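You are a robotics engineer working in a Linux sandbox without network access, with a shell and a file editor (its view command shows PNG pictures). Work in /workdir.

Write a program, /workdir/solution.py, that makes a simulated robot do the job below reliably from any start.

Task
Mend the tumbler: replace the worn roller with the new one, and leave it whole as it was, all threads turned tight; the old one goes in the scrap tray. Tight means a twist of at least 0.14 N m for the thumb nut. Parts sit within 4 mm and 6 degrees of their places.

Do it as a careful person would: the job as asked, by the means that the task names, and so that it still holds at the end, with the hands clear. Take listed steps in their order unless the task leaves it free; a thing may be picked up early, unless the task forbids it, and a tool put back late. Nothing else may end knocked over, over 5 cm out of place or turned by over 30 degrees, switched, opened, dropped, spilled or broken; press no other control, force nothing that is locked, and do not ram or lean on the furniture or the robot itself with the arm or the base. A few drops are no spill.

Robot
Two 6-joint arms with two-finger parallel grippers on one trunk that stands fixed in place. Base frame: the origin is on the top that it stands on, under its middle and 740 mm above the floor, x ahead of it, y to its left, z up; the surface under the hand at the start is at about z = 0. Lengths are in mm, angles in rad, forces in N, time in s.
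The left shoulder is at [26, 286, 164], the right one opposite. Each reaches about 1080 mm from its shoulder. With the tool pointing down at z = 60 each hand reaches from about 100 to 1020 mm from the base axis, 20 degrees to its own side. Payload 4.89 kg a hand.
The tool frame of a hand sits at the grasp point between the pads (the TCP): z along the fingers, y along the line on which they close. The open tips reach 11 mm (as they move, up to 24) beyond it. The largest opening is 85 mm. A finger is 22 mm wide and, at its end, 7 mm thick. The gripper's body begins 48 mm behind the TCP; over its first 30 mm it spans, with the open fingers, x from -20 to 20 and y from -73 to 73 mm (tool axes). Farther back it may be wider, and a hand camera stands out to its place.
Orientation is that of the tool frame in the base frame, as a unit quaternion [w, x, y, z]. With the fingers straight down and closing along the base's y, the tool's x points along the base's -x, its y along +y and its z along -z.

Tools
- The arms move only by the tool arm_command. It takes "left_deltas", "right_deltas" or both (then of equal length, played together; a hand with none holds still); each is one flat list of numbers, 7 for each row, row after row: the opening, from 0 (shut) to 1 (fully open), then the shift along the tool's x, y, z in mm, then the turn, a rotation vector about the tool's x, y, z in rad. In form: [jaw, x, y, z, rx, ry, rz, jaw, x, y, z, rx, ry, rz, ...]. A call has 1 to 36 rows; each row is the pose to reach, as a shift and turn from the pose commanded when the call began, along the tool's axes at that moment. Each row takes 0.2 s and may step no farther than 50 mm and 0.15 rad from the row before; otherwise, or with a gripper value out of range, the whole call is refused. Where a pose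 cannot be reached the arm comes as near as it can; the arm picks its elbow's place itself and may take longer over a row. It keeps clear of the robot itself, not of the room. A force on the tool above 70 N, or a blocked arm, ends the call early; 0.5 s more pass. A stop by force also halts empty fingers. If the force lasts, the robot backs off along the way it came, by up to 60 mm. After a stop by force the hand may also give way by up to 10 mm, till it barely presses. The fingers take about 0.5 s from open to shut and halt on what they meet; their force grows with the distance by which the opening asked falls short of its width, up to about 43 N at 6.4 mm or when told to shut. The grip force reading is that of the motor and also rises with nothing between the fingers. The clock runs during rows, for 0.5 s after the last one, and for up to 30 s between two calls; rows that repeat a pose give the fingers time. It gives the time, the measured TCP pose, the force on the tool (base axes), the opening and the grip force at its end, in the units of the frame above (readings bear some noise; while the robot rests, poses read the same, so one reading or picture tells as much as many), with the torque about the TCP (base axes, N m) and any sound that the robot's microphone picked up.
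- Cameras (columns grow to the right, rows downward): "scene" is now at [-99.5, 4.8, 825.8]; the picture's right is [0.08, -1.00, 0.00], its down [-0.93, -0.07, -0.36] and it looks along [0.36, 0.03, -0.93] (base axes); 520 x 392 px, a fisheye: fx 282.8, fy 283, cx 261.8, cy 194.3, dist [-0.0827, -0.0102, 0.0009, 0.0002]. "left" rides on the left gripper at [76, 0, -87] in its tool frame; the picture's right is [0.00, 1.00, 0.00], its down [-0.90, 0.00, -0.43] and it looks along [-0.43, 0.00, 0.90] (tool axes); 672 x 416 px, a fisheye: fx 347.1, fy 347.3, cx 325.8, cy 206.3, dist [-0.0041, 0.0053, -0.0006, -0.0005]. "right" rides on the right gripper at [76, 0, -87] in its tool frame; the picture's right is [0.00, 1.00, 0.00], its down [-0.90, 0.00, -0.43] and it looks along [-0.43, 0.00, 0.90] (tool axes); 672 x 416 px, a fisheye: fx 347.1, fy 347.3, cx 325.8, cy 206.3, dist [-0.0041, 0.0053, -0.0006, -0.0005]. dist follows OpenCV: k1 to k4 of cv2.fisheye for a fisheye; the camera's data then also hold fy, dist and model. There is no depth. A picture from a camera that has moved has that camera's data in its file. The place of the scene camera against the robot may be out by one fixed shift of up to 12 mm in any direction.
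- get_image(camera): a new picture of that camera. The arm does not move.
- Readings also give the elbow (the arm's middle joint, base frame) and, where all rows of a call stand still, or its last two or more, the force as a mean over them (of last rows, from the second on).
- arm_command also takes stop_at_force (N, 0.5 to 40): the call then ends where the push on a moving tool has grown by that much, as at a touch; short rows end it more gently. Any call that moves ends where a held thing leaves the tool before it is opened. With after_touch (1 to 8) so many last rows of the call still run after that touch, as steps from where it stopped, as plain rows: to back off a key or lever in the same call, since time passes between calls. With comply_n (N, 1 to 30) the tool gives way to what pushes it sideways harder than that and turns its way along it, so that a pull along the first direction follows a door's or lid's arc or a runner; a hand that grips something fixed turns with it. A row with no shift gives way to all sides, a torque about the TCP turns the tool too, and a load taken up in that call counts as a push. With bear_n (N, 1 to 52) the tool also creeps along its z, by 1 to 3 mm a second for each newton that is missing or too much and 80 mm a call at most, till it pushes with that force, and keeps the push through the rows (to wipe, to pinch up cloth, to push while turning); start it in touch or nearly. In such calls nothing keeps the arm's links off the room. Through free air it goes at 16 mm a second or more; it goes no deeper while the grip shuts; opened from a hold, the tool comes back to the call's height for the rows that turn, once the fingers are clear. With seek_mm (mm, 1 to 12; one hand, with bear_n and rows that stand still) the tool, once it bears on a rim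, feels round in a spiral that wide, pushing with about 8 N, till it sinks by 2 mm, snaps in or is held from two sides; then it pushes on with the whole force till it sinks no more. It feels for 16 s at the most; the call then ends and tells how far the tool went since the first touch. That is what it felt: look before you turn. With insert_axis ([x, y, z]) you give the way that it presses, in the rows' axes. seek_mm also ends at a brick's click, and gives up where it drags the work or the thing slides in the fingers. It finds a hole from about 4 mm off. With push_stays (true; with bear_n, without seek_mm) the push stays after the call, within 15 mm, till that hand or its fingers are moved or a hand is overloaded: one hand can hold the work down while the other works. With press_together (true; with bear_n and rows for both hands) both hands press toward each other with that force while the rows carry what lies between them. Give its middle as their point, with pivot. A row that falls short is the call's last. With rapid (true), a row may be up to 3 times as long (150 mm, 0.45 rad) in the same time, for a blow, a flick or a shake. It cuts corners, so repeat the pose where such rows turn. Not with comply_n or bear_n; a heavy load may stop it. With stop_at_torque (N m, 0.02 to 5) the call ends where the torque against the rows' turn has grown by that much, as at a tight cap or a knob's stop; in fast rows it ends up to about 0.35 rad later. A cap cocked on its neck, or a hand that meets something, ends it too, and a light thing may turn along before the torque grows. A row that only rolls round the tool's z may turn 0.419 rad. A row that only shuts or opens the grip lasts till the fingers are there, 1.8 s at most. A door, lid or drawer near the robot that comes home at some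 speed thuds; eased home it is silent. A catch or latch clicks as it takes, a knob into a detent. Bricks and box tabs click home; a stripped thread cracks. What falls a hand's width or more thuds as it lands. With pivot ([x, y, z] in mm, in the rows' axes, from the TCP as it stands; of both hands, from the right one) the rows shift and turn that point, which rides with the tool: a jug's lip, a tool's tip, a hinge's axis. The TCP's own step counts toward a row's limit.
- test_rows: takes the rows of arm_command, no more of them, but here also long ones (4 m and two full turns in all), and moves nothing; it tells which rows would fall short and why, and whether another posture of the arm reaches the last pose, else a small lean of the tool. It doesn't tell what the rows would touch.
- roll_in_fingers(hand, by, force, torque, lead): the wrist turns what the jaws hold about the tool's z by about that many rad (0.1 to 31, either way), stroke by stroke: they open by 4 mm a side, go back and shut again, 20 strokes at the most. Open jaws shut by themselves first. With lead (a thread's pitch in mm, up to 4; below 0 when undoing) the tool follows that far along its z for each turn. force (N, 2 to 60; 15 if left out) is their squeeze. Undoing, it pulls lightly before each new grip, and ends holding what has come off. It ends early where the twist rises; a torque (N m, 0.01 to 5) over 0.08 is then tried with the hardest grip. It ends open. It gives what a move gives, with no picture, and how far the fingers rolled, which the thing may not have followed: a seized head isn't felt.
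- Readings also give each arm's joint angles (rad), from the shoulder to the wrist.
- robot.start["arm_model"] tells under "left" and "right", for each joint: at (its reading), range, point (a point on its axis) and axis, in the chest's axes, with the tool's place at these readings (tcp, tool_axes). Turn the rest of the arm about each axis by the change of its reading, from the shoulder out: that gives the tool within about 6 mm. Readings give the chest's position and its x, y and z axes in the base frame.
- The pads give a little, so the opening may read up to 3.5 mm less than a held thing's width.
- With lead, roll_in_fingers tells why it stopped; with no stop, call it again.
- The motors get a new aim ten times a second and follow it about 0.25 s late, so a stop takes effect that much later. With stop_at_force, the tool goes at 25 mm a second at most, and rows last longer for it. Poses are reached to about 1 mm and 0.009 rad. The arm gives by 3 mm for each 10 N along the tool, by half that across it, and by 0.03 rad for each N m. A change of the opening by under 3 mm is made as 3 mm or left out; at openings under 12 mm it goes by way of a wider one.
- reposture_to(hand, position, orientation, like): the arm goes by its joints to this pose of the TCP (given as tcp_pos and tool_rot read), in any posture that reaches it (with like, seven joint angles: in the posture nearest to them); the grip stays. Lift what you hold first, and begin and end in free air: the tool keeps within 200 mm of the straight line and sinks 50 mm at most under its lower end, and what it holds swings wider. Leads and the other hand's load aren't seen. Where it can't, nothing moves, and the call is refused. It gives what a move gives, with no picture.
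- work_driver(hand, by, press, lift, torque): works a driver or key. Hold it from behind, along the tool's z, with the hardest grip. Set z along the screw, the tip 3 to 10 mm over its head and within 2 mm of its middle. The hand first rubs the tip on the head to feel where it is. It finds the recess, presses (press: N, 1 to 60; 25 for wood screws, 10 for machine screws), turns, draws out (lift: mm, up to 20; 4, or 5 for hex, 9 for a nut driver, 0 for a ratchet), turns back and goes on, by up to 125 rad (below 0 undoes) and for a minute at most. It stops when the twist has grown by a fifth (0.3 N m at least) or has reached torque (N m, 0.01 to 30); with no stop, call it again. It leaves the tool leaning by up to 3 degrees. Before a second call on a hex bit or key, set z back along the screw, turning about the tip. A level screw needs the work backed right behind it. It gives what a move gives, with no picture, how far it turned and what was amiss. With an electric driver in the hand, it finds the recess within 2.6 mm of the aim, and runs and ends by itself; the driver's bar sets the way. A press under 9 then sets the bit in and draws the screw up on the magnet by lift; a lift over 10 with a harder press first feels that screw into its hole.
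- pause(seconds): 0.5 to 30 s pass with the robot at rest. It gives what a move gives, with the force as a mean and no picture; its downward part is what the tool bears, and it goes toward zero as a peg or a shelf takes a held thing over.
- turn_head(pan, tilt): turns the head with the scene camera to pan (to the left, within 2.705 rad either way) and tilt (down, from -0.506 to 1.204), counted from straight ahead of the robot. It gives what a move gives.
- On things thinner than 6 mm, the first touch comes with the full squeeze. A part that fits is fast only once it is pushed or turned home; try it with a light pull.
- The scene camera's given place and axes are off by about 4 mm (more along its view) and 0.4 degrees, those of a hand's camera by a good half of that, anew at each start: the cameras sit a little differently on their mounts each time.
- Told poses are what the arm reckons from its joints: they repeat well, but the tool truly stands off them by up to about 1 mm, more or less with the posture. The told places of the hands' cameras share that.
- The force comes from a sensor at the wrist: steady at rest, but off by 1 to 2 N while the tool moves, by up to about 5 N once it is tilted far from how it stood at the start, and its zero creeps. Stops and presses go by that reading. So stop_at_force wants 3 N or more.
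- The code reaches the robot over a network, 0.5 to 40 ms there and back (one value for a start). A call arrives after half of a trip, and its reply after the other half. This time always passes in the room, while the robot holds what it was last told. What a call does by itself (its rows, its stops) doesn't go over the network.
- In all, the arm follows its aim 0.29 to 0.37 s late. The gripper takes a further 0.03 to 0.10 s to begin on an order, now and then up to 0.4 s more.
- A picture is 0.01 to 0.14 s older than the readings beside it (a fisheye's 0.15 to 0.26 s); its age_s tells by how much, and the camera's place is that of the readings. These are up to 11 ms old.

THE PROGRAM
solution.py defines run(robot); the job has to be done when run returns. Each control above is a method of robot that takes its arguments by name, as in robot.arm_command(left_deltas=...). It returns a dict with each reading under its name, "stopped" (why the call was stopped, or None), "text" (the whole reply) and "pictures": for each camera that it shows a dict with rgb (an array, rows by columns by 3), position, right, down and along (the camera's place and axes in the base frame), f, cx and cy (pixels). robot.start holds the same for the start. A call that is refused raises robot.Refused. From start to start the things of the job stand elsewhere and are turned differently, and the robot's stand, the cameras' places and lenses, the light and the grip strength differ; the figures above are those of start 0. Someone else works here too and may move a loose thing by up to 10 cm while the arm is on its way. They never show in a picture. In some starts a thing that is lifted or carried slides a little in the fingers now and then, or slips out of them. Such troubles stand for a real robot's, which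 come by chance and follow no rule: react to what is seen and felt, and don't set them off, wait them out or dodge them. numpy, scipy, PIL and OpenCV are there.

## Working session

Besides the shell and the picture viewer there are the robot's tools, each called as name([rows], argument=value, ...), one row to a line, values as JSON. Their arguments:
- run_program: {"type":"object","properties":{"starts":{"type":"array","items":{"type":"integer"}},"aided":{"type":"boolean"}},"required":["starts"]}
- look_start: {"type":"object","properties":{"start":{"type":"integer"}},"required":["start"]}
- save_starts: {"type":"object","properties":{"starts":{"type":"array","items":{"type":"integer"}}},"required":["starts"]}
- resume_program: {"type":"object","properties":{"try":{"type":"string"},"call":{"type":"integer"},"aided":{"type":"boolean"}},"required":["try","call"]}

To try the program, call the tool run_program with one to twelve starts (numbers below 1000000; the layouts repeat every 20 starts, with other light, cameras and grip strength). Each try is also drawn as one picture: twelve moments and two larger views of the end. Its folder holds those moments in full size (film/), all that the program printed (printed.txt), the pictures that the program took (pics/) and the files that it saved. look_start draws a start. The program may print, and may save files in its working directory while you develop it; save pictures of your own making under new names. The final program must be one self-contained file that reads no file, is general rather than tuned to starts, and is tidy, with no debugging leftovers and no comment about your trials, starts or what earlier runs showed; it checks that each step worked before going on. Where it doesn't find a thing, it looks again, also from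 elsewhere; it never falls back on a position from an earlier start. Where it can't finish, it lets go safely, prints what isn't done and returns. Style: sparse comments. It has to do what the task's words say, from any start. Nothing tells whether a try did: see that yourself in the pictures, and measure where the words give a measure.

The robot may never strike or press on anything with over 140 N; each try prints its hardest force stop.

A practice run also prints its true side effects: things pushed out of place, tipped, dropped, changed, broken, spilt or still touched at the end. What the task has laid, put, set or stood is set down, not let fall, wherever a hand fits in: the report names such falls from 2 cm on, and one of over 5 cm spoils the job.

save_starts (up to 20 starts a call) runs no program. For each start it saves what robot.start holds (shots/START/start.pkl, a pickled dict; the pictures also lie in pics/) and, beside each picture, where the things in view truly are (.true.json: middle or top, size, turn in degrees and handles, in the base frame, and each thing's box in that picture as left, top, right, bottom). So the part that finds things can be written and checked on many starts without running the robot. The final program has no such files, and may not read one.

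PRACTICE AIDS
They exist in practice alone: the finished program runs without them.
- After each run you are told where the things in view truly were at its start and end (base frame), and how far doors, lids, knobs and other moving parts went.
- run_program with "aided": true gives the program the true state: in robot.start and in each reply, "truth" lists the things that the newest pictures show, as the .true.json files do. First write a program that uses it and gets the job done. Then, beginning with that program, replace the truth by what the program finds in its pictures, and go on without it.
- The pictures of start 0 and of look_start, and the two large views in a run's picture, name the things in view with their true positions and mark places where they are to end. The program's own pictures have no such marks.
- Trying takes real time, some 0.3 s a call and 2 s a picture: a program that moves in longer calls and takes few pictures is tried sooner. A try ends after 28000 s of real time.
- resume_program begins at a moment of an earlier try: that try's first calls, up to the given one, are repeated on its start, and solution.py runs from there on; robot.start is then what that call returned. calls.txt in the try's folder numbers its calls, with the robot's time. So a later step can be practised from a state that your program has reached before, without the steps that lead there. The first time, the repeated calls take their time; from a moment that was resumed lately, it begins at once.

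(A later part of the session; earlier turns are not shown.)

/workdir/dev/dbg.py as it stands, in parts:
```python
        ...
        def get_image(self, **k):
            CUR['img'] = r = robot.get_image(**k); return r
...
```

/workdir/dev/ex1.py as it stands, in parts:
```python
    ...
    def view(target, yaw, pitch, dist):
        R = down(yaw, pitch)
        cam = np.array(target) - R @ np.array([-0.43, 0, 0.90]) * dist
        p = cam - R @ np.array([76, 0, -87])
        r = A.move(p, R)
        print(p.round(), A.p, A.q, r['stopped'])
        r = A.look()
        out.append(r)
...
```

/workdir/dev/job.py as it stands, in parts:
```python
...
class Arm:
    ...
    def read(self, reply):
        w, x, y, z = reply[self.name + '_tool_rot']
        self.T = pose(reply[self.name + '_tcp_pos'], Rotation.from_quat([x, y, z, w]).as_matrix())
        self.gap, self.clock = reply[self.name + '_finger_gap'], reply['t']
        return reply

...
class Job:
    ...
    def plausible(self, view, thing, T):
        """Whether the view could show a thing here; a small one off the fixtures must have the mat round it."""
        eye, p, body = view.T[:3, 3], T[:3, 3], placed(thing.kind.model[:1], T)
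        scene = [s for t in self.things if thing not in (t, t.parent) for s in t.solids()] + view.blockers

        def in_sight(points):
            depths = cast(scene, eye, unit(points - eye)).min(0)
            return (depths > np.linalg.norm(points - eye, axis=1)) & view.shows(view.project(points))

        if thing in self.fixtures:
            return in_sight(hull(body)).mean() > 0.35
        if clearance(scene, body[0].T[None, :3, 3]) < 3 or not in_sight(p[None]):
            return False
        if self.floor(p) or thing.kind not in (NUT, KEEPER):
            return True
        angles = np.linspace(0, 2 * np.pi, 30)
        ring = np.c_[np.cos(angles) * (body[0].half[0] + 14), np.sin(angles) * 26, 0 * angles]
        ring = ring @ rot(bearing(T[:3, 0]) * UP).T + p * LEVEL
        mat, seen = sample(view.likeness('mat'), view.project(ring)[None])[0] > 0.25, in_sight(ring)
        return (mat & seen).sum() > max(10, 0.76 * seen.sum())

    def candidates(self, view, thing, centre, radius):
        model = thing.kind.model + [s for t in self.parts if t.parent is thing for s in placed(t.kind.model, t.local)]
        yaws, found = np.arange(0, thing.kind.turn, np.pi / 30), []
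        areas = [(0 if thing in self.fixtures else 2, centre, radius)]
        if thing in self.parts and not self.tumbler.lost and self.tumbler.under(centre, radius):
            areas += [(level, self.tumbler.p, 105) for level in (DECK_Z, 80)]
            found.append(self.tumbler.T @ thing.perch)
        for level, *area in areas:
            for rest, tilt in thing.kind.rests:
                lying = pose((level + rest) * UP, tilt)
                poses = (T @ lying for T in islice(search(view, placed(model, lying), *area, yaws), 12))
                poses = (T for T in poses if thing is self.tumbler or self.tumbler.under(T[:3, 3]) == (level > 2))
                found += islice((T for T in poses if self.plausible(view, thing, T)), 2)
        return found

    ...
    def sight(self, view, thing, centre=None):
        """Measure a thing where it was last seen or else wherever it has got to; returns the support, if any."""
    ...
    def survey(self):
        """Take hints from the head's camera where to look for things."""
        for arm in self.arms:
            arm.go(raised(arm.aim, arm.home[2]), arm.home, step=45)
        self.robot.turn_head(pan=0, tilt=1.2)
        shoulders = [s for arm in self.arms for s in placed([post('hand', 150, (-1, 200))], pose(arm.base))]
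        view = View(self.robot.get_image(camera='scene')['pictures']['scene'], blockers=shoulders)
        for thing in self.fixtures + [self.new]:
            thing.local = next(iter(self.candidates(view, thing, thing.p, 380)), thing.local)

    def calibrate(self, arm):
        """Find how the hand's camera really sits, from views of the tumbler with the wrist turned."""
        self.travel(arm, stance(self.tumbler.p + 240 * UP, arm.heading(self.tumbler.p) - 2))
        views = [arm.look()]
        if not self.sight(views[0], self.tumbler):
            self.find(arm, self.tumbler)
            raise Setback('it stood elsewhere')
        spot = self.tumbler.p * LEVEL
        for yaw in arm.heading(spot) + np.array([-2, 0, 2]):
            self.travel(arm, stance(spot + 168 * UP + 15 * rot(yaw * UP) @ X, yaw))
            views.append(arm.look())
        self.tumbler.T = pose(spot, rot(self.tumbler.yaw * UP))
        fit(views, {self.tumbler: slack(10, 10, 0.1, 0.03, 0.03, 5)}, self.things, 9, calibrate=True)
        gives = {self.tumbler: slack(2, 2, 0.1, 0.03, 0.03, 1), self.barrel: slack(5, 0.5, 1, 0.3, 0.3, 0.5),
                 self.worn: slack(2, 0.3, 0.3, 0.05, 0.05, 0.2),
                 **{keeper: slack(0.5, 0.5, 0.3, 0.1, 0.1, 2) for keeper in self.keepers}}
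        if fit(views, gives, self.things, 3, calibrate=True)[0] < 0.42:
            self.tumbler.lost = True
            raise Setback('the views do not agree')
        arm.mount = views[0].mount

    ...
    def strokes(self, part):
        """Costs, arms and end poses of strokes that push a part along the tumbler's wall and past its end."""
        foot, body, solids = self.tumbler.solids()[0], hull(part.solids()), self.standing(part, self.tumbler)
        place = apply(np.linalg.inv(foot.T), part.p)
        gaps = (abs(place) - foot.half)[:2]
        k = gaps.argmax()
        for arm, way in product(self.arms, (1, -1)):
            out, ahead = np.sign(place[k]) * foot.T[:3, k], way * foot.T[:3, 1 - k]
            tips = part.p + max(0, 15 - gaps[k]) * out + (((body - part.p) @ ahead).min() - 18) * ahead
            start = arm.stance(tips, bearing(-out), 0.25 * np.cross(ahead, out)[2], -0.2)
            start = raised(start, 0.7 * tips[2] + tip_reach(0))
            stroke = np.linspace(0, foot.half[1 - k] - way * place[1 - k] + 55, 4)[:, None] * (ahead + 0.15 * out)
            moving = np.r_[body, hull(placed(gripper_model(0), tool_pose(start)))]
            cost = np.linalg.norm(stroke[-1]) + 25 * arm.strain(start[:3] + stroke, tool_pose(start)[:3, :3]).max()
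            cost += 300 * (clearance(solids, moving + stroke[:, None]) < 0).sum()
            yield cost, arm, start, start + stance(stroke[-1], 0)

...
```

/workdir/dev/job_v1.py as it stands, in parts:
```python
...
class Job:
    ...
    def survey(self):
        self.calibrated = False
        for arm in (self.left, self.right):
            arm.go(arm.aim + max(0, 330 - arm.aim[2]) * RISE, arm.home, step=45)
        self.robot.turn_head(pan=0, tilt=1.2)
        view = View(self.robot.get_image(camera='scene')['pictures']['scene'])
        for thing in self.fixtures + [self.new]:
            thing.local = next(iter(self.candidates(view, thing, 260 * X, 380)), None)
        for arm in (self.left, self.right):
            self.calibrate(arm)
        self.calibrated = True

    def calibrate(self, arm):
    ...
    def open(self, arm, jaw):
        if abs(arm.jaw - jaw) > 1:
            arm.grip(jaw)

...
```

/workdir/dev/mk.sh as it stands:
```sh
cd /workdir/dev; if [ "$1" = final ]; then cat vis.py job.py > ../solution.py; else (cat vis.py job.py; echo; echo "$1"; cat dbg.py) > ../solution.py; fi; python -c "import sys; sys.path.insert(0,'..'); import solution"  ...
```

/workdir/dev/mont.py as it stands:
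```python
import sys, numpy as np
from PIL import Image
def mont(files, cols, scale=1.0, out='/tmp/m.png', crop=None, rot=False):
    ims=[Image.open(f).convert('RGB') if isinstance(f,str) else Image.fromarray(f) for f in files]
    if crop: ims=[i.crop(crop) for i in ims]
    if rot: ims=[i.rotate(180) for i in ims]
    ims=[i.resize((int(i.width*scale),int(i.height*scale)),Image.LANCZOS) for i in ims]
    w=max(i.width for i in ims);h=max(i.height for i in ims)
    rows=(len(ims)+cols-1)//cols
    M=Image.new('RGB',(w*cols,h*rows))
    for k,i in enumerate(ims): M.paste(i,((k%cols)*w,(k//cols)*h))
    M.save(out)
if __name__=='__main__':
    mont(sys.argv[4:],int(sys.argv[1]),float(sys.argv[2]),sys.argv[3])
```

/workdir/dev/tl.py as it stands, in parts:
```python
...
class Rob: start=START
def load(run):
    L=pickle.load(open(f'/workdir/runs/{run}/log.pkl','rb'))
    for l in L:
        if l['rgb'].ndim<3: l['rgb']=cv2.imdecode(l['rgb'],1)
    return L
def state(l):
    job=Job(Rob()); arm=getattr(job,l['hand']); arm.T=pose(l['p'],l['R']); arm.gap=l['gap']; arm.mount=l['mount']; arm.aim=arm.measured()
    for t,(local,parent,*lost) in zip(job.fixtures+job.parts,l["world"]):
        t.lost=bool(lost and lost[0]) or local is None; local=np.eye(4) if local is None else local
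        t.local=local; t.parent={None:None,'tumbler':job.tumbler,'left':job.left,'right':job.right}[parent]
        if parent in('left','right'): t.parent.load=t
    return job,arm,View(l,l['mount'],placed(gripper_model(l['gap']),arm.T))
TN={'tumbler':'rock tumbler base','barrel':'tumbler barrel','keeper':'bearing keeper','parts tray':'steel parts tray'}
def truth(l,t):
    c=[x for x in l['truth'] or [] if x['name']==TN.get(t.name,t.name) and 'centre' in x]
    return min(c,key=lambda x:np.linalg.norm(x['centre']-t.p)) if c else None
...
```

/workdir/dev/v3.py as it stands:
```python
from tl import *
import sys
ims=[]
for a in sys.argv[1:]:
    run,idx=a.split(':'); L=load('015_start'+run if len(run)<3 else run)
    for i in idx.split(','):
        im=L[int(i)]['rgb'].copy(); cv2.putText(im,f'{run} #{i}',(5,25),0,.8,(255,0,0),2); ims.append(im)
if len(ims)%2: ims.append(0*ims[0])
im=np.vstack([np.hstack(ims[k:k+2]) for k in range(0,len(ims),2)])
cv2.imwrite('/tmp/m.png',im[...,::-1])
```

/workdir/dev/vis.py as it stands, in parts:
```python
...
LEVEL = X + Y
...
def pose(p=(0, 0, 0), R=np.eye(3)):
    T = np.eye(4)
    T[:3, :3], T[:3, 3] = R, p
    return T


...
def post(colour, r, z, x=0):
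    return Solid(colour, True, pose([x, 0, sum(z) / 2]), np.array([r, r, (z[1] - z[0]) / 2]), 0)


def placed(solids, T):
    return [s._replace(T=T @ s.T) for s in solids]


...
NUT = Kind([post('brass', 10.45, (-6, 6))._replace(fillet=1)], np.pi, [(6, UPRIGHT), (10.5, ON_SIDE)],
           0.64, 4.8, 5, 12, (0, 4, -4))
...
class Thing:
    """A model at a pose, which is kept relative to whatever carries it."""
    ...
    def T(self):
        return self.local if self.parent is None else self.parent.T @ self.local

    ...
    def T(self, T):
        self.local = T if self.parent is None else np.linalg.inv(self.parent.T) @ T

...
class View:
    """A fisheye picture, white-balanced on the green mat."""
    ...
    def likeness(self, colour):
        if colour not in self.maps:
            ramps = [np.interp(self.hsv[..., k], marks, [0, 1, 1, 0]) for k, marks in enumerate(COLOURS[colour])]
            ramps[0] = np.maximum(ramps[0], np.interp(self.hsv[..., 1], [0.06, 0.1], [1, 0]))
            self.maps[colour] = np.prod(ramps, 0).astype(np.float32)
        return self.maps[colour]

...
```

run_program(starts=[0,3,8,12,15], aided=true)

```text
start 0: the program ran to its end; ended at 1405 s after 420 calls; force stops 0; side effects: none; picture: runs/026_start0/film.png
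truly, at the start (base frame, mm): rock tumbler base middle [397.0, -76.0, 51.0], turned -136.0 degrees; black idle roller middle [416.0, -89.0, 70.0], turned -136.0 degrees; new roller middle [219.0, 15.0, 12.0], turned -86.0 degrees; bearing keeper middle [445.0, -29.0, 83.0], turned -135.0 degrees; bearing keeper middle [357.0, -116.0, 83.0], turned -136.0 degrees; tumbler barrel middle [401.0, -73.0, 101.0], turned -136.0 degrees; thumb nut middle [445.0, -29.0, 97.0], turned -136.0 degrees; thumb nut middle [357.0, -116.0, 97.0], turned -136.0 degrees; worn roller middle [382.0, -60.0, 70.0], turned -136.0 degrees; scrap tray top [401.0, 165.0, 4.0], turned -90.0 degrees; leaflet middle [620.0, -50.0, 133.0], turned -90.0 degrees; purple amethyst sprig middle [488.0, -490.0, 36.0], turned -90.0 degrees; orange carnelian sprig middle [427.0, -490.0, 36.0], turned -90.0 degrees; scrap tray middle [401.0, 165.0, 14.0], turned -90.0 degrees; red garnet sprig middle [488.0, -550.0, 36.0], turned -90.0 degrees; orange carnelian sprig middle [366.0, -490.0, 36.0], turned -90.0 degrees
truly, at the end (base frame, mm): rock tumbler base middle [397.0, -77.0, 51.0], turned -136.0 degrees; black idle roller middle [416.0, -89.0, 70.0], turned -136.0 degrees; new roller middle [212.0, 15.0, 12.0], turned -88.0 degrees; bearing keeper middle [320.0, -289.0, 12.0], turned -90.0 degrees; bearing keeper middle [317.0, -238.0, 12.0], turned -89.0 degrees; tumbler barrel middle [402.0, -343.0, 32.0], turned -179.0 degrees; thumb nut middle [422.0, -279.0, 10.0], turned -60.0 degrees; thumb nut middle [428.0, -236.0, 10.0], turned 68.0 degrees; worn roller middle [401.0, 161.0, 16.0], turned -90.0 degrees; scrap tray top [401.0, 165.0, 4.0], turned -90.0 degrees; orange carnelian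 sprig middle [427.0, -490.0, 36.0], turned -90.0 degrees; orange carnelian sprig middle [366.0, -490.0, 36.0], turned -90.0 degrees; purple amethyst sprig middle [488.0, -490.0, 36.0], turned -90.0 degrees; green aventurine sprig middle [305.0, -490.0, 36.0], turned -90.0 degrees; green aventurine sprig middle [427.0, -550.0, 36.0], turned -90.0 degrees; yellow citrine sprig middle [366.0, -550.0, 36.0], turned -90.0 degrees
remove thumb nut: put at the wall; remove thumb nut: the fingers met something; remove keeper: put at the wall; remove keeper: put at the wall; remove worn roller: put at the wall; The tumbler is mended.

start 3: the program ran to its end; ended at 1358 s after 445 calls; force stops 0; side effects: none; picture: runs/026_start3/film.png
truly, at the start (base frame, mm): rock tumbler base middle [278.0, -74.0, 51.0], turned -98.0 degrees; black idle roller middle [301.0, -73.0, 70.0], turned -98.0 degrees; new roller middle [78.0, 143.0, 12.0], turned 85.0 degrees; bearing keeper middle [287.0, -8.0, 83.0], turned -98.0 degrees; bearing keeper middle [271.0, -131.0, 83.0], turned -98.0 degrees; tumbler barrel middle [279.0, -69.0, 101.0], turned -98.0 degrees; thumb nut middle [287.0, -8.0, 97.0], turned -98.0 degrees; thumb nut middle [271.0, -131.0, 97.0], turned -98.0 degrees; worn roller middle [257.0, -71.0, 70.0], turned -98.0 degrees; scrap tray top [401.0, 165.0, 4.0], turned -90.0 degrees; leaflet middle [581.0, -61.0, 133.0], turned -87.0 degrees; scrap tray middle [401.0, 165.0, 14.0], turned -90.0 degrees; steel parts tray middle [351.0, -295.0, 7.0], turned -90.0 degrees; purple amethyst sprig middle [488.0, -490.0, 36.0], turned -90.0 degrees; orange carnelian sprig middle [427.0, -490.0, 36.0], turned -90.0 degrees
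truly, at the end (base frame, mm): rock tumbler base middle [283.0, -77.0, 51.0], turned -102.0 degrees; black idle roller middle [305.0, -76.0, 70.0], turned -102.0 degrees; new roller middle [78.0, 143.0, 12.0], turned 85.0 degrees; bearing keeper middle [317.0, -289.0, 12.0], turned -90.0 degrees; bearing keeper middle [316.0, -240.0, 12.0], turned 90.0 degrees; tumbler barrel middle [393.0, -344.0, 32.0], turned -180.0 degrees; thumb nut middle [422.0, -281.0, 10.0], turned -180.0 degrees; thumb nut middle [427.0, -238.0, 10.0], turned 100.0 degrees; worn roller middle [400.0, 160.0, 16.0], turned -90.0 degrees; scrap tray top [401.0, 165.0, 4.0], turned -90.0 degrees; orange carnelian sprig middle [427.0, -490.0, 36.0], turned -90.0 degrees; orange carnelian sprig middle [366.0, -490.0, 36.0], turned -90.0 degrees; purple amethyst sprig middle [488.0, -490.0, 36.0], turned -90.0 degrees; green aventurine sprig middle [305.0, -490.0, 36.0], turned -90.0 degrees; green aventurine sprig middle [427.0, -550.0, 36.0], turned -90.0 degrees; yellow citrine sprig middle [366.0, -550.0, 36.0], turned -90.0 degrees
remove keeper: put at the wall; remove keeper: put at the wall; remove worn roller: put at the wall; remove worn roller: the fingers met something; remove worn roller: the fingers met something; The tumbler is mended.

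start 8: the program ran to its end; ended at 683 s after 248 calls; force stops 0; side effects: none; picture: runs/026_start8/film.png
truly, at the start (base frame, mm): rock tumbler base middle [417.0, -61.0, 51.0], turned -81.0 degrees; black idle roller middle [438.0, -53.0, 70.0], turned -81.0 degrees; new roller middle [226.0, 224.0, 12.0], turned -83.0 degrees; bearing keeper middle [406.0, 5.0, 83.0], turned -81.0 degrees; bearing keeper middle [426.0, -117.0, 83.0], turned -81.0 degrees; tumbler barrel middle [416.0, -56.0, 101.0], turned -81.0 degrees; thumb nut middle [406.0, 5.0, 97.0], turned -81.0 degrees; thumb nut middle [426.0, -117.0, 97.0], turned -81.0 degrees; worn roller middle [395.0, -64.0, 70.0], turned -81.0 degrees; scrap tray top [401.0, 165.0, 4.0], turned -90.0 degrees; leaflet middle [615.0, -39.0, 133.0], turned -89.0 degrees; scrap tray middle [401.0, 165.0, 14.0], turned -90.0 degrees; purple amethyst sprig middle [488.0, -490.0, 36.0], turned -90.0 degrees; orange carnelian sprig middle [427.0, -490.0, 36.0], turned -90.0 degrees; steel parts tray middle [351.0, -295.0, 7.0], turned -90.0 degrees; roller cradle middle [281.0, 155.0, 13.0], turned -90.0 degrees
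truly, at the end (base frame, mm): rock tumbler base middle [416.0, -62.0, 51.0], turned -81.0 degrees; black idle roller middle [437.0, -54.0, 70.0], turned -81.0 degrees; new roller middle [226.0, 224.0, 12.0], turned -83.0 degrees; bearing keeper middle [406.0, 5.0, 83.0], turned -81.0 degrees; bearing keeper middle [425.0, -118.0, 83.0], turned -81.0 degrees; tumbler barrel middle [399.0, -344.0, 31.0], turned 0.0 degrees; thumb nut middle [406.0, 5.0, 97.0], turned -81.0 degrees; thumb nut middle [532.0, -213.0, 6.0], turned -13.0 degrees; worn roller middle [394.0, -65.0, 70.0], turned -81.0 degrees; scrap tray top [401.0, 165.0, 4.0], turned -90.0 degrees; orange carnelian sprig middle [427.0, -490.0, 36.0], turned -90.0 degrees; orange carnelian sprig middle [366.0, -490.0, 36.0], turned -90.0 degrees; purple amethyst sprig middle [488.0, -490.0, 36.0], turned -90.0 degrees; green aventurine sprig middle [305.0, -490.0, 36.0], turned -90.0 degrees; green aventurine sprig middle [427.0, -550.0, 36.0], turned -90.0 degrees; yellow citrine sprig middle [366.0, -550.0, 36.0], turned -90.0 degrees
remove barrel: put at the wall; remove thumb nut: put at the wall; remove thumb nut: the fingers met something; remove thumb nut: put at the wall; remove thumb nut: it slipped out of the fingers; Stopped: the thumb nut is nowhere to be seen. Not done: locate thumb n

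start 12: the program ran to its end; ended at 1492 s after 514 calls; force stops 0; side effects: none; picture: runs/026_start12/film.png
truly, at the start (base frame, mm): rock tumbler base middle [140.0, -16.0, 51.0], turned -78.0 degrees; black idle roller middle [160.0, -7.0, 70.0], turned -78.0 degrees; new roller middle [220.0, 191.0, 16.0], turned -22.0 degrees; bearing keeper middle [126.0, 49.0, 83.0], turned -78.0 degrees; bearing keeper middle [152.0, -72.0, 83.0], turned -78.0 degrees; tumbler barrel middle [139.0, -11.0, 101.0], turned -78.0 degrees; thumb nut middle [152.0, -72.0, 97.0], turned -78.0 degrees; worn roller middle [118.0, -21.0, 70.0], turned -78.0 degrees; scrap tray top [368.0, -14.0, 4.0], turned 82.0 degrees; leaflet middle [542.0, -21.0, 133.0], turned -91.0 degrees; scrap tray middle [368.0, -14.0, 14.0], turned 82.0 degrees; steel parts tray middle [301.0, -295.0, 7.0], turned -90.0 degrees; purple amethyst sprig middle [438.0, -490.0, 36.0], turned -90.0 degrees; orange carnelian sprig middle [377.0, -490.0, 36.0], turned -90.0 degrees
truly, at the end (base frame, mm): rock tumbler base middle [139.0, -17.0, 51.0], turned -78.0 degrees; black idle roller middle [160.0, -8.0, 70.0], turned -78.0 degrees; new roller middle [220.0, 191.0, 16.0], turned -22.0 degrees; bearing keeper middle [272.0, -289.0, 12.0], turned -88.0 degrees; bearing keeper middle [264.0, -244.0, 12.0], turned -88.0 degrees; tumbler barrel middle [352.0, -345.0, 32.0], turned 2.0 degrees; thumb nut middle [372.0, -284.0, 10.0], turned 2.0 degrees; thumb nut middle [377.0, -245.0, 10.0], turned -89.0 degrees; worn roller middle [368.0, -18.0, 16.0], turned -99.0 degrees; scrap tray top [368.0, -14.0, 4.0], turned 82.0 degrees; purple amethyst sprig middle [438.0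, -490.0, 36.0], turned -90.0 degrees; orange carnelian sprig middle [377.0, -490.0, 36.0], turned -90.0 degrees; orange carnelian sprig middle [316.0, -490.0, 36.0], turned -90.0 degrees; red garnet sprig middle [438.0, -550.0, 36.0], turned -90.0 degrees; green aventurine sprig middle [377.0, -550.0, 36.0], turned -90.0 degrees; yellow citrine sprig middle [316.0, -550.0, 36.0], turned -90.0 degrees
remove thumb nut: put at the wall; remove keeper: put at the wall; remove keeper: put at the wall; remove keeper: the fingers met something; remove worn roller: put at the wall; The tumbler is mended.

start 15: the program ran to its end; ended at 988 s after 536 calls; force stops 0; side effects: none; picture: runs/026_start15/film.png
truly, at the start (base frame, mm): rock tumbler base middle [233.0, -74.0, 51.0], turned -106.0 degrees; black idle roller middle [256.0, -75.0, 70.0], turned -106.0 degrees; new roller middle [166.0, 135.0, 12.0], turned -21.0 degrees; bearing keeper middle [251.0, -9.0, 83.0], turned -106.0 degrees; bearing keeper middle [218.0, -129.0, 83.0], turned -106.0 degrees; tumbler barrel middle [235.0, -69.0, 101.0], turned -106.0 degrees; thumb nut middle [251.0, -9.0, 97.0], turned -106.0 degrees; thumb nut middle [218.0, -128.0, 97.0], turned -106.0 degrees; worn roller middle [212.0, -67.0, 70.0], turned -106.0 degrees; scrap tray top [401.0, 165.0, 4.0], turned -90.0 degrees; leaflet middle [600.0, -48.0, 133.0], turned -94.0 degrees; scrap tray middle [401.0, 165.0, 14.0], turned -90.0 degrees; steel parts tray middle [351.0, -295.0, 7.0], turned -90.0 degrees; purple amethyst sprig middle [488.0, -490.0, 36.0], turned -90.0 degrees; orange carnelian sprig middle [427.0, -490.0, 36.0], turned -90.0 degrees; orange carnelian sprig middle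 [366.0, -490.0, 36.0], turned -90.0 degrees
truly, at the end (base frame, mm): rock tumbler base middle [232.0, -74.0, 51.0], turned -106.0 degrees; black idle roller middle [254.0, -76.0, 70.0], turned -106.0 degrees; new roller middle [166.0, 135.0, 12.0], turned -21.0 degrees; bearing keeper middle [321.0, -288.0, 12.0], turned -92.0 degrees; bearing keeper middle [323.0, -237.0, 12.0], turned -91.0 degrees; tumbler barrel middle [403.0, -345.0, 32.0], turned -2.0 degrees; thumb nut middle [427.0, -280.0, 10.0], turned 148.0 degrees; thumb nut middle [428.0, -243.0, 10.0], turned -31.0 degrees; worn roller middle [402.0, 171.0, 16.0], turned 90.0 degrees; scrap tray top [401.0, 165.0, 4.0], turned -90.0 degrees; orange carnelian sprig middle [427.0, -490.0, 36.0], turned -90.0 degrees; orange carnelian sprig middle [366.0, -490.0, 36.0], turned -90.0 degrees; purple amethyst sprig middle [488.0, -490.0, 36.0], turned -90.0 degrees; green aventurine sprig middle [305.0, -490.0, 36.0], turned -90.0 degrees; green aventurine sprig middle [427.0, -550.0, 36.0], turned -90.0 degrees; yellow citrine sprig middle [366.0, -550.0, 36.0], turned -90.0 degrees
remove barrel: put at the wall; remove barrel: the arm fell short; remove barrel: the fingers met something; remove keeper: put at the wall; The tumbler is mended.
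```

```bash
cd /workdir/runs; grep -c SWEEP 026*/out.txt | tr '\n' ' '; sed -n '/INJECTED wall thumb/,$p' 026_start8/out.txt | head -3| cut -c1-140; grep -B12 -A4 "slipped" 026_start8/out.txt | cut -c1-150;  grep -B5 "fingers met" 026_start8/out.txt | cut -c1-150; grep -B3 "fell short" 026_start15/out.txt | cut -c1-330
```

```text
026_start0/out.txt:7 026_start12/out.txt:5 026_start15/out.txt:4 026_start3/out.txt:9 026_start8/out.txt:3 INJECTED wall thumb nut 1 -1 [366.8 -92.8  -0. ]
   377 r [ 312.7 -101.6   28.2] f [-1.5  0.3  0.7] gap 21.1 | row 7 (right): the force on the tool changed 
  release at [ 312.7 -101.6    8.8]
   530 r [ 470.1 -188.9   28.6] f [ 1.1 -0.9  0.6] gap 0.0 | row 33 (right): the force on the tool change 
remove thumb nut: put at the wall
534 == locate thumb nut
  534 #25 sight thumb nut True q [0.14, 0.86, '..', 17, 0.86] [ 465.3 -160.7    6. ] err [ 0.3  0.3 -0. ] 0 tilt 0/0
534 == remove thumb nut
  SWEEP thumb nut [ 465.3 -160.7    6. ]
  566 #26 sight thumb nut True q [0.13, 0.73, '..', 11, 0.73] [ 530.7 -152.3    6. ] err [-0.3  0.7 -0. ] 0 tilt 0/0
  576 #27 sight thumb nut True q [0.8, 0.75] [ 531.4 -153.3    6. ] err [ 0.4 -0.3 -0. ] 0 tilt 0/0
   587 r [ 530.6 -153.2   28.9] f [ 0.2  0.8 -0.5] gap 31.6 | row 4 (right): the force on the tool changed 
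  #28 around thumb nut right [0.69, 0.68] yaw 0.00 [ 0.   0.  -0.   0.  20.9  0. ] err [-0.2 -0.3 -0. ] 0 tilt 0/0
  took [-0.1  0.  24.1] gap 22.1
   598 r [ 429.4 -242.1  146.8] f [-0.6  0.5 -0.6] gap 0.0 | row 9 (right): the held thing left the tool; ['heard: thud']
remove thumb nut: it slipped out of the fingers
598 == locate thumb nut
  598 #29 sight thumb nut False q [0.09, 0.06, '..', 15, 0.16] [ 429.5 -242.1  122.7] err [-102.5  -29.1  116.7] 0 tilt 0/0
  604 #30 sight thumb nut False q [0.1, 0.1, '..', 13, 0.16] [ 429.5 -242.1  122.7] err [-102.5  -29.1  116.7] 0 tilt 0/0
  610 #31 sight thumb nut False q [0.0, 0.81, '..', 10, 0.82] [ 429.5 -242.1  122.7] err [-102.5  -29.1  116.7] 0 tilt 0/0
408 == remove thumb nut
  SWEEP thumb nut [355.6 -95.    6. ]
  437 #20 sight thumb nut True q [0.0, 0.7, '..', 19, 0.7] [341.3  -3.9   6. ] err [ 0.3 -0.9 -0. ] 0 tilt 0/0
  443 #21 sight thumb nut True q [0.67, 0.62, '..', 19, 0.68] [341.3  -3.9   6. ] err [ 0.3 -0.9 -0. ] 0 tilt 0/0
   452 r [341.5  -3.2  73.3] f [-0.9  0.2  0.3] gap 32.4 | row 16 (right): the force on the tool change 
remove thumb nut: the fingers met something
134 == remove thumb nut
  SWEEP barrel [277.8  46.8  28. ]
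   145 r [201.2  93.9 142.4] f [ 0.2 -0.9 -1.3] gap 0.0 |  ['right hand out of reach, approached as far as the arm can: row 1 (row 1: joint 6 at its end (1 is at the shoulder); short by 6.0 mm and 0.035 rad)']
remove barrel: the arm fell short
```

```bash
cd /workdir/dev; python v3.py 026_start8:28,31 026_start8:21,33; cat t11.py | head -30
```

```text
from tl import *
from multiprocessing import Pool
def one(a):
    run,i=a; l=load(run)[i]; out=[]
    job,arm,v=state(l)
    for name,kind in (('thumb nut',NUT),('keeper',KEEPER),('barrel',BARREL),('worn roller',WORN_ROLLER),('new roller',NEW_ROLLER)):
        t=Thing(name,kind); job.parts.append(t); best=(0,np.zeros(3),0)
        for T in job.candidates(v,t,l['p']*LEVEL,220):
            q,T=job.measure(v,t,T); t.lost=True
            if q>best[0]: best=(q,T[:3,3],t.upright)
        job.parts.pop(); out.append((name,run,i,*best))
    return out
if __name__=='__main__':
    A=[('012_start7',i) for i in range(8,33,1)]+[('011_start1',i) for i in range(8,15)]
    R=sum(Pool(2).map(one,A),[])
    for n in ('thumb nut','keeper','barrel','worn roller','new roller'):
        r=sorted([x for x in R if x[0]==n],key=lambda x:-x[3])
        print(n,'median %.2f'%r[len(r)//2][3],[(x[1][-1],x[2],round(float(x[3]),2),x[4].astype(int).tolist(),bool(x[5])) for x in r[:4]])
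```

View /tmp/m.png

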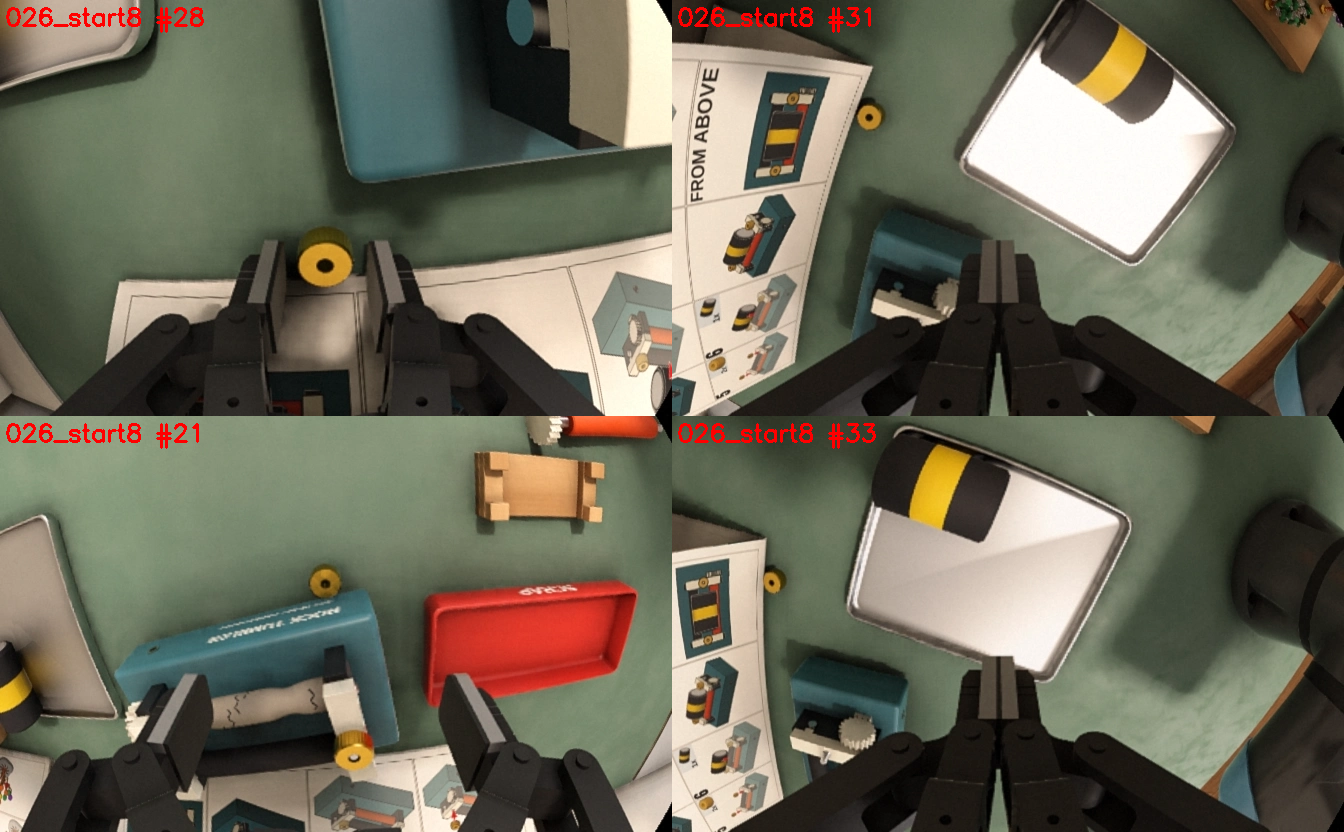

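```bash
cd /workdir/dev; sed -i 's/max(10, 0.76 \* seen.sum())/max(10, (0.52 if thing.kind is NUT else 0.76) * seen.sum())/; s/(ahead + 0.15 \* out)/(ahead + 0.1 * out)/' job.py
cat > t26.py <<'E'
from tl import *
import glob,json
from multiprocessing import Pool
def nut(run):
    out=[]
    for i,l in enumerate(load(run)):
        if l['p'][2]<135 or i<8 or i%2: continue
        job,arm,v=state(l); t=Thing('thumb nut',NUT,job.nuts[0].seat); job.parts.append(t); t.local=pose(l['p']*LEVEL)
        q=job.sight(v,t); x=truth(l,t)
        if q and not (x and np.linalg.norm(x['centre']-t.p)<6): out.append((round(q,2),run,i,t.p.round().tolist(),bool(t.upright)))
    return out
def scene(d):
    fs=sorted(glob.glob(d+'/pics/*scene.png'))
    if len(fs)<2: return
    p=json.load(open(fs[1][:-3]+'json')); p['rgb']=cv2.imread(fs[1])[...,::-1]; p.setdefault('f',p.get('fx'))
    job=Job(Rob()); view=View(p,blockers=[s for arm in job.arms for s in placed([post('hand',150,(-1,200))],pose(arm.base))]); r=[]
    try: L=pickle.load(open(d+'/log.pkl','rb')); W=L[12]['world']
    except Exception: return
    for t,w in zip(job.fixtures+[job.new],W[:3]+W[-1:]):
        t.local=next(iter(job.candidates(view,t,t.p,380)),t.local); r.append(int(np.linalg.norm((t.p-w[0][:3,3])[:2])))
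    return d[-11:].strip('/'),r
if __name__=='__main__':
    P=Pool(2); print([r for r in P.map(scene,sorted(glob.glob('/workdir/runs/0*'))) if r],flush=True)
    R=sum(P.map(nut,['026_start8','023_start0','023_start17','023_start7','015_start9','015_start13']),[]); print(len(R),*sorted(R)[::-1][:8],sep='\n')
E
export OMP_NUM_THREADS=1 OPENBLAS_NUM_THREADS=1; timeout 570 python t26.py
```

```text
[('022_start0', [10, 21, 7, 7]), ('022_start1', [12, 11, 7, 10]), ('022_start10', [8, 9, 9, 6]), ('022_start12', [4, 5, 4, 5]), ('022_start14', [1, 5, 0, 1]), ('022_start17', [11, 13, 9, 11]), ('022_start19', [9, 665, 7, 10]), ('022_start7', [8, 14, 15, 9]), ('023_start0', [10, 10, 7, 7]), ('023_start1', [12, 14, 7, 10]), ('023_start10', [8, 9, 9, 7]), ('023_start12', [4, 11, 4, 5]), ('023_start14', [1, 5, 1, 2]), ('023_start17', [11, 14, 9, 10]), ('023_start19', [9, 665, 7, 10]), ('023_start7', [12, 14, 15, 9]), ('024_start0', [10, 20, 7, 8]), ('024_start12', [5, 11, 4, 5]), ('024_start15', [7, 14, 5, 9]), ('024_start3', [5, 7, 7, 5]), ('024_start6', [4, 7, 10, 5]), ('024_start8', [8, 9, 11, 7]), ('025_start0', [10, 20, 7, 7]), ('025_start12', [4, 6, 4, 5]), ('025_start15', [7, 14, 5, 10]), ('025_start3', [5, 7, 7, 4]), ('026_start0', [10, 20, 7, 8]), ('026_start12', [4, 24, 4, 5]), ('026_start15', [7, 14, 5, 10]), ('026_start3', [5, 18, 7, 5]), ('026_start8', [8, 9, 11, 7])]
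23
(np.float64(0.94), '015_start9', 66, [355.0, -314.0, 14.0], False)
(np.float64(0.93), '015_start9', 78, [355.0, -314.0, 14.0], False)
(np.float64(0.92), '015_start9', 74, [374.0, -314.0, 15.0], False)
(np.float64(0.91), '015_start9', 96, [374.0, -314.0, 15.0], False)
(np.float64(0.91), '015_start9', 84, [355.0, -314.0, 15.0], False)
(np.float64(0.91), '015_start9', 72, [354.0, -314.0, 15.0], False)
(np.float64(0.9), '015_start9', 60, [355.0, -314.0, 14.0], False)
(np.float64(0.89), '015_start9', 102, [374.0, -313.0, 10.0], True)
```

```bash
cd /workdir/dev; grep -m3 "sight parts tray" ../runs/023_start19/out.txt | cut -c1-140; sed -i "s/P=Pool(2); print(\[r for.*/P=Pool(2)/; s/,'015_start9'//" t26.py; export OMP_NUM_THREADS=1 OPENBLAS_NUM_THREADS=1; timeout 570 python t26.py; cat > t27.py <<'E'
from tl import *
import glob,json
for d in sys.argv[1:]:
    fs=sorted(glob.glob('/workdir/runs/'+d+'/pics/*scene.png'))
    p=json.load(open(fs[1][:-3]+'json')); p['rgb']=cv2.imread(fs[1])[...,::-1]; p.setdefault('f',p.get('fx'))
    job=Job(Rob()); view=View(p,blockers=[s for arm in job.arms for s in placed([post('hand',150,(-1,200))],pose(arm.base))])
    print([T[:3,3] for T in job.candidates(view,job.tray,job.tray.p,380)])
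cv2.imwrite('/tmp/m.png',np.hstack([p['rgb'],np.repeat((view.likeness('steel')*255).astype(np.uint8)[...,None],3,2)])[...,::-1])
E
python t27.py 023_start19
```

```text
  50 #8 sight parts tray True q [0.78, 0.28] [ 251.4 -295.2   -0.9] err [ 0.4 -0.2 -0.9] 0 tilt 0/0
  90 #12 sight parts tray True q [0.71] [ 251.5 -295.1   -0.8] err [ 0.5 -0.1 -0.8] 0 tilt 0/0
  313 #15 sight parts tray True q [0.68] [ 251.3 -295.1   -0.7] err [ 0.3 -0.1 -0.7] 0 tilt 0/0
6
(np.float64(0.67), '015_start13', 18, [314.0, 57.0, 11.0], False)
(np.float64(0.48), '023_start17', 78, [191.0, 160.0, 11.0], False)
(np.float64(0.45), '023_start17', 32, [224.0, 180.0, 11.0], False)
(np.float64(0.44), '023_start17', 62, [192.0, 160.0, 10.0], False)
(np.float64(0.44), '015_start13', 48, [259.0, 13.0, 61.0], False)
(np.float64(0.43), '026_start8', 38, [299.0, 113.0, 10.0], False)
[array([160., 364.,   0.]), array([ 252., -292.,    0.])]
```

View /tmp/m.png

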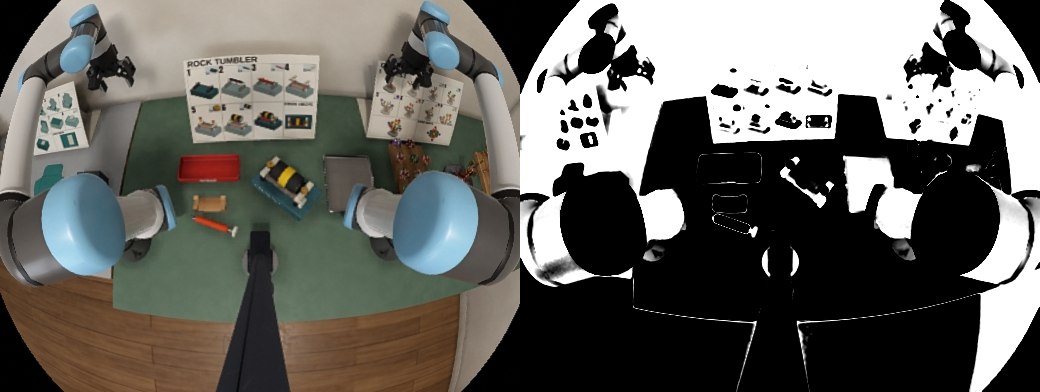

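```bash
cd /workdir/dev; python - <<'E'
j=open('job.py').read()
def rep(s,a,b):
    assert s.count(a)==1,(s.count(a),a); return s.replace(a,b)
a=j.index("        shoulders = ["); b=j.index("    def calibrate(")
j=j[:a]+'''        view = View(self.robot.get_image(camera='scene')['pictures']['scene'])
        for thing in self.fixtures + [self.new]:
            hints = (T for T in self.candidates(view, thing, thing.p, 380, count=4)
                     if all(np.linalg.norm(T[:3, 3] - arm.base) > 170 for arm in self.arms))
            thing.local = next(hints, thing.local)

'''+j[b:]
j=rep(j,"def candidates(self, view, thing, centre, radius):","def candidates(self, view, thing, centre, radius, count=2):")
j=rep(j,"self.plausible(view, thing, T)), 2)","self.plausible(view, thing, T)), count)")
open('job.py','w').write(j)
E
cat > t28.py <<'E'
from tl import *
import glob,json,re
from multiprocessing import Pool
def scene(d):
    fs=sorted(glob.glob(d+'/pics/*scene.png'))
    if len(fs)<2: return
    p=json.load(open(fs[1][:-3]+'json')); p['rgb']=cv2.imread(fs[1])[...,::-1]; p.setdefault('f',p.get('fx'))
    r=Rob(); r.turn_head=lambda **k:0; r.get_image=lambda **k:{'pictures':{'scene':p}}
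    job=Job(r)
    for a in job.arms: a.go=lambda *a,**k:0
    job.survey(); s=int(d.split('start')[-1])%20; tr={}
    for f in glob.glob(f'/workdir/shots/{s}/pics/*.true.json'):
        J=json.load(open(f)); J=J if isinstance(J,list) else next(v for v in J.values() if isinstance(v,list))
        tr.update({x['name']:x['centre'] for x in J if 'centre' in x})
    return s,[int(np.linalg.norm((t.p-tr[TN.get(t.name,t.name)])[:2])) if TN.get(t.name,t.name) in tr else tuple(t.p[:2].astype(int).tolist()) for t in job.fixtures+[job.new]]
if __name__=='__main__':
    print(sorted([r for r in Pool(2).map(scene,sorted(glob.glob('/workdir/runs/0*'))) if r],key=first))
    for s in range(20):
      for f in glob.glob(f'/workdir/shots/{s}/pics/*scene.true.json'):
        J=json.load(open(f)); J=J if isinstance(J,list) else next(v for v in J.values() if isinstance(v,list))
        print([int(np.hypot(x['centre'][0]-60,abs(x['centre'][1])-420)) for x in J if x['name']=='new roller'],end='')
E
export OMP_NUM_THREADS=1 OPENBLAS_NUM_THREADS=1; python t28.py; python v3.py 015_start13:18 023_start17:78
```

```text
[(0, [16, (360, -288), 7, 12]), (0, [16, (360, -288), 7, 12]), (0, [16, (360, -292), 7, 12]), (0, [16, (360, -292), 7, 12]), (0, [16, (360, -292), 7, 12]), (1, [17, 11, 7, 11]), (1, [17, 14, 7, 11]), (3, [8, 7, 7, 0]), (3, [8, 7, 7, 0]), (3, [8, 7, 7, 0]), (6, [6, 7, 9, 6]), (7, [10, 14, 13, 12]), (7, [14, 14, 13, 12]), (8, [7, 10, 11, 8]), (8, [7, 10, 11, 8]), (10, [13, 9, 8, 10]), (10, [13, 9, 8, 10]), (12, [5, 5, 4, 0]), (12, [5, 12, 4, 0]), (12, [5, 12, 4, 0]), (12, [5, 5, 4, 0]), (12, [5, 12, 4, 0]), (14, [6, 5, 1, 5]), (14, [6, 5, 1, 5]), (15, [3, 13, 5, 9]), (15, [3, 13, 5, 9]), (15, [3, 13, 5, 9]), (17, [6, 14, 9, 10]), (17, [6, 14, 9, 10]), (19, [14, 3, (304, 172), 14]),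 (19, [14, 3, (304, 172), 14])]
[435][326][234][277][356][466][335][271][256][283][319][282][279][492][348][304][287][217][304][284]
```

View /tmp/m.png

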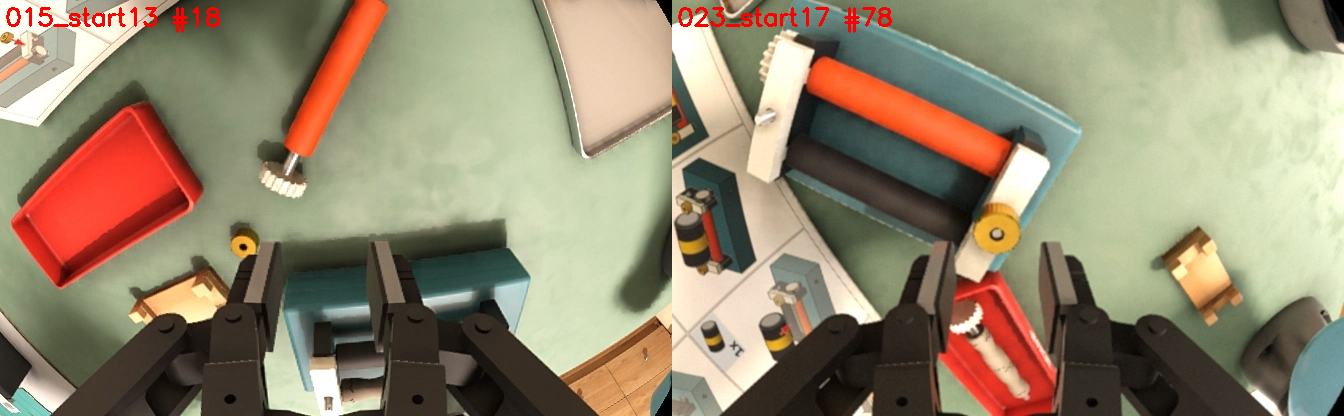

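```bash
cd /workdir/dev; sh mk.sh "DROP_RATE=0.9; SEED='c'; TIME_LIMIT=2600; PLAN=lambda r: dict.fromkeys(r.sample(['install keeper','install thumb nut','remove keeper','remove thumb nut','install barrel','remove barrel','install new roller','remove worn roller'], 4), 1)"; cp job.py job_v4.py; cp vis.py vis_v4.py
```

```text
1307 ../solution.py
```

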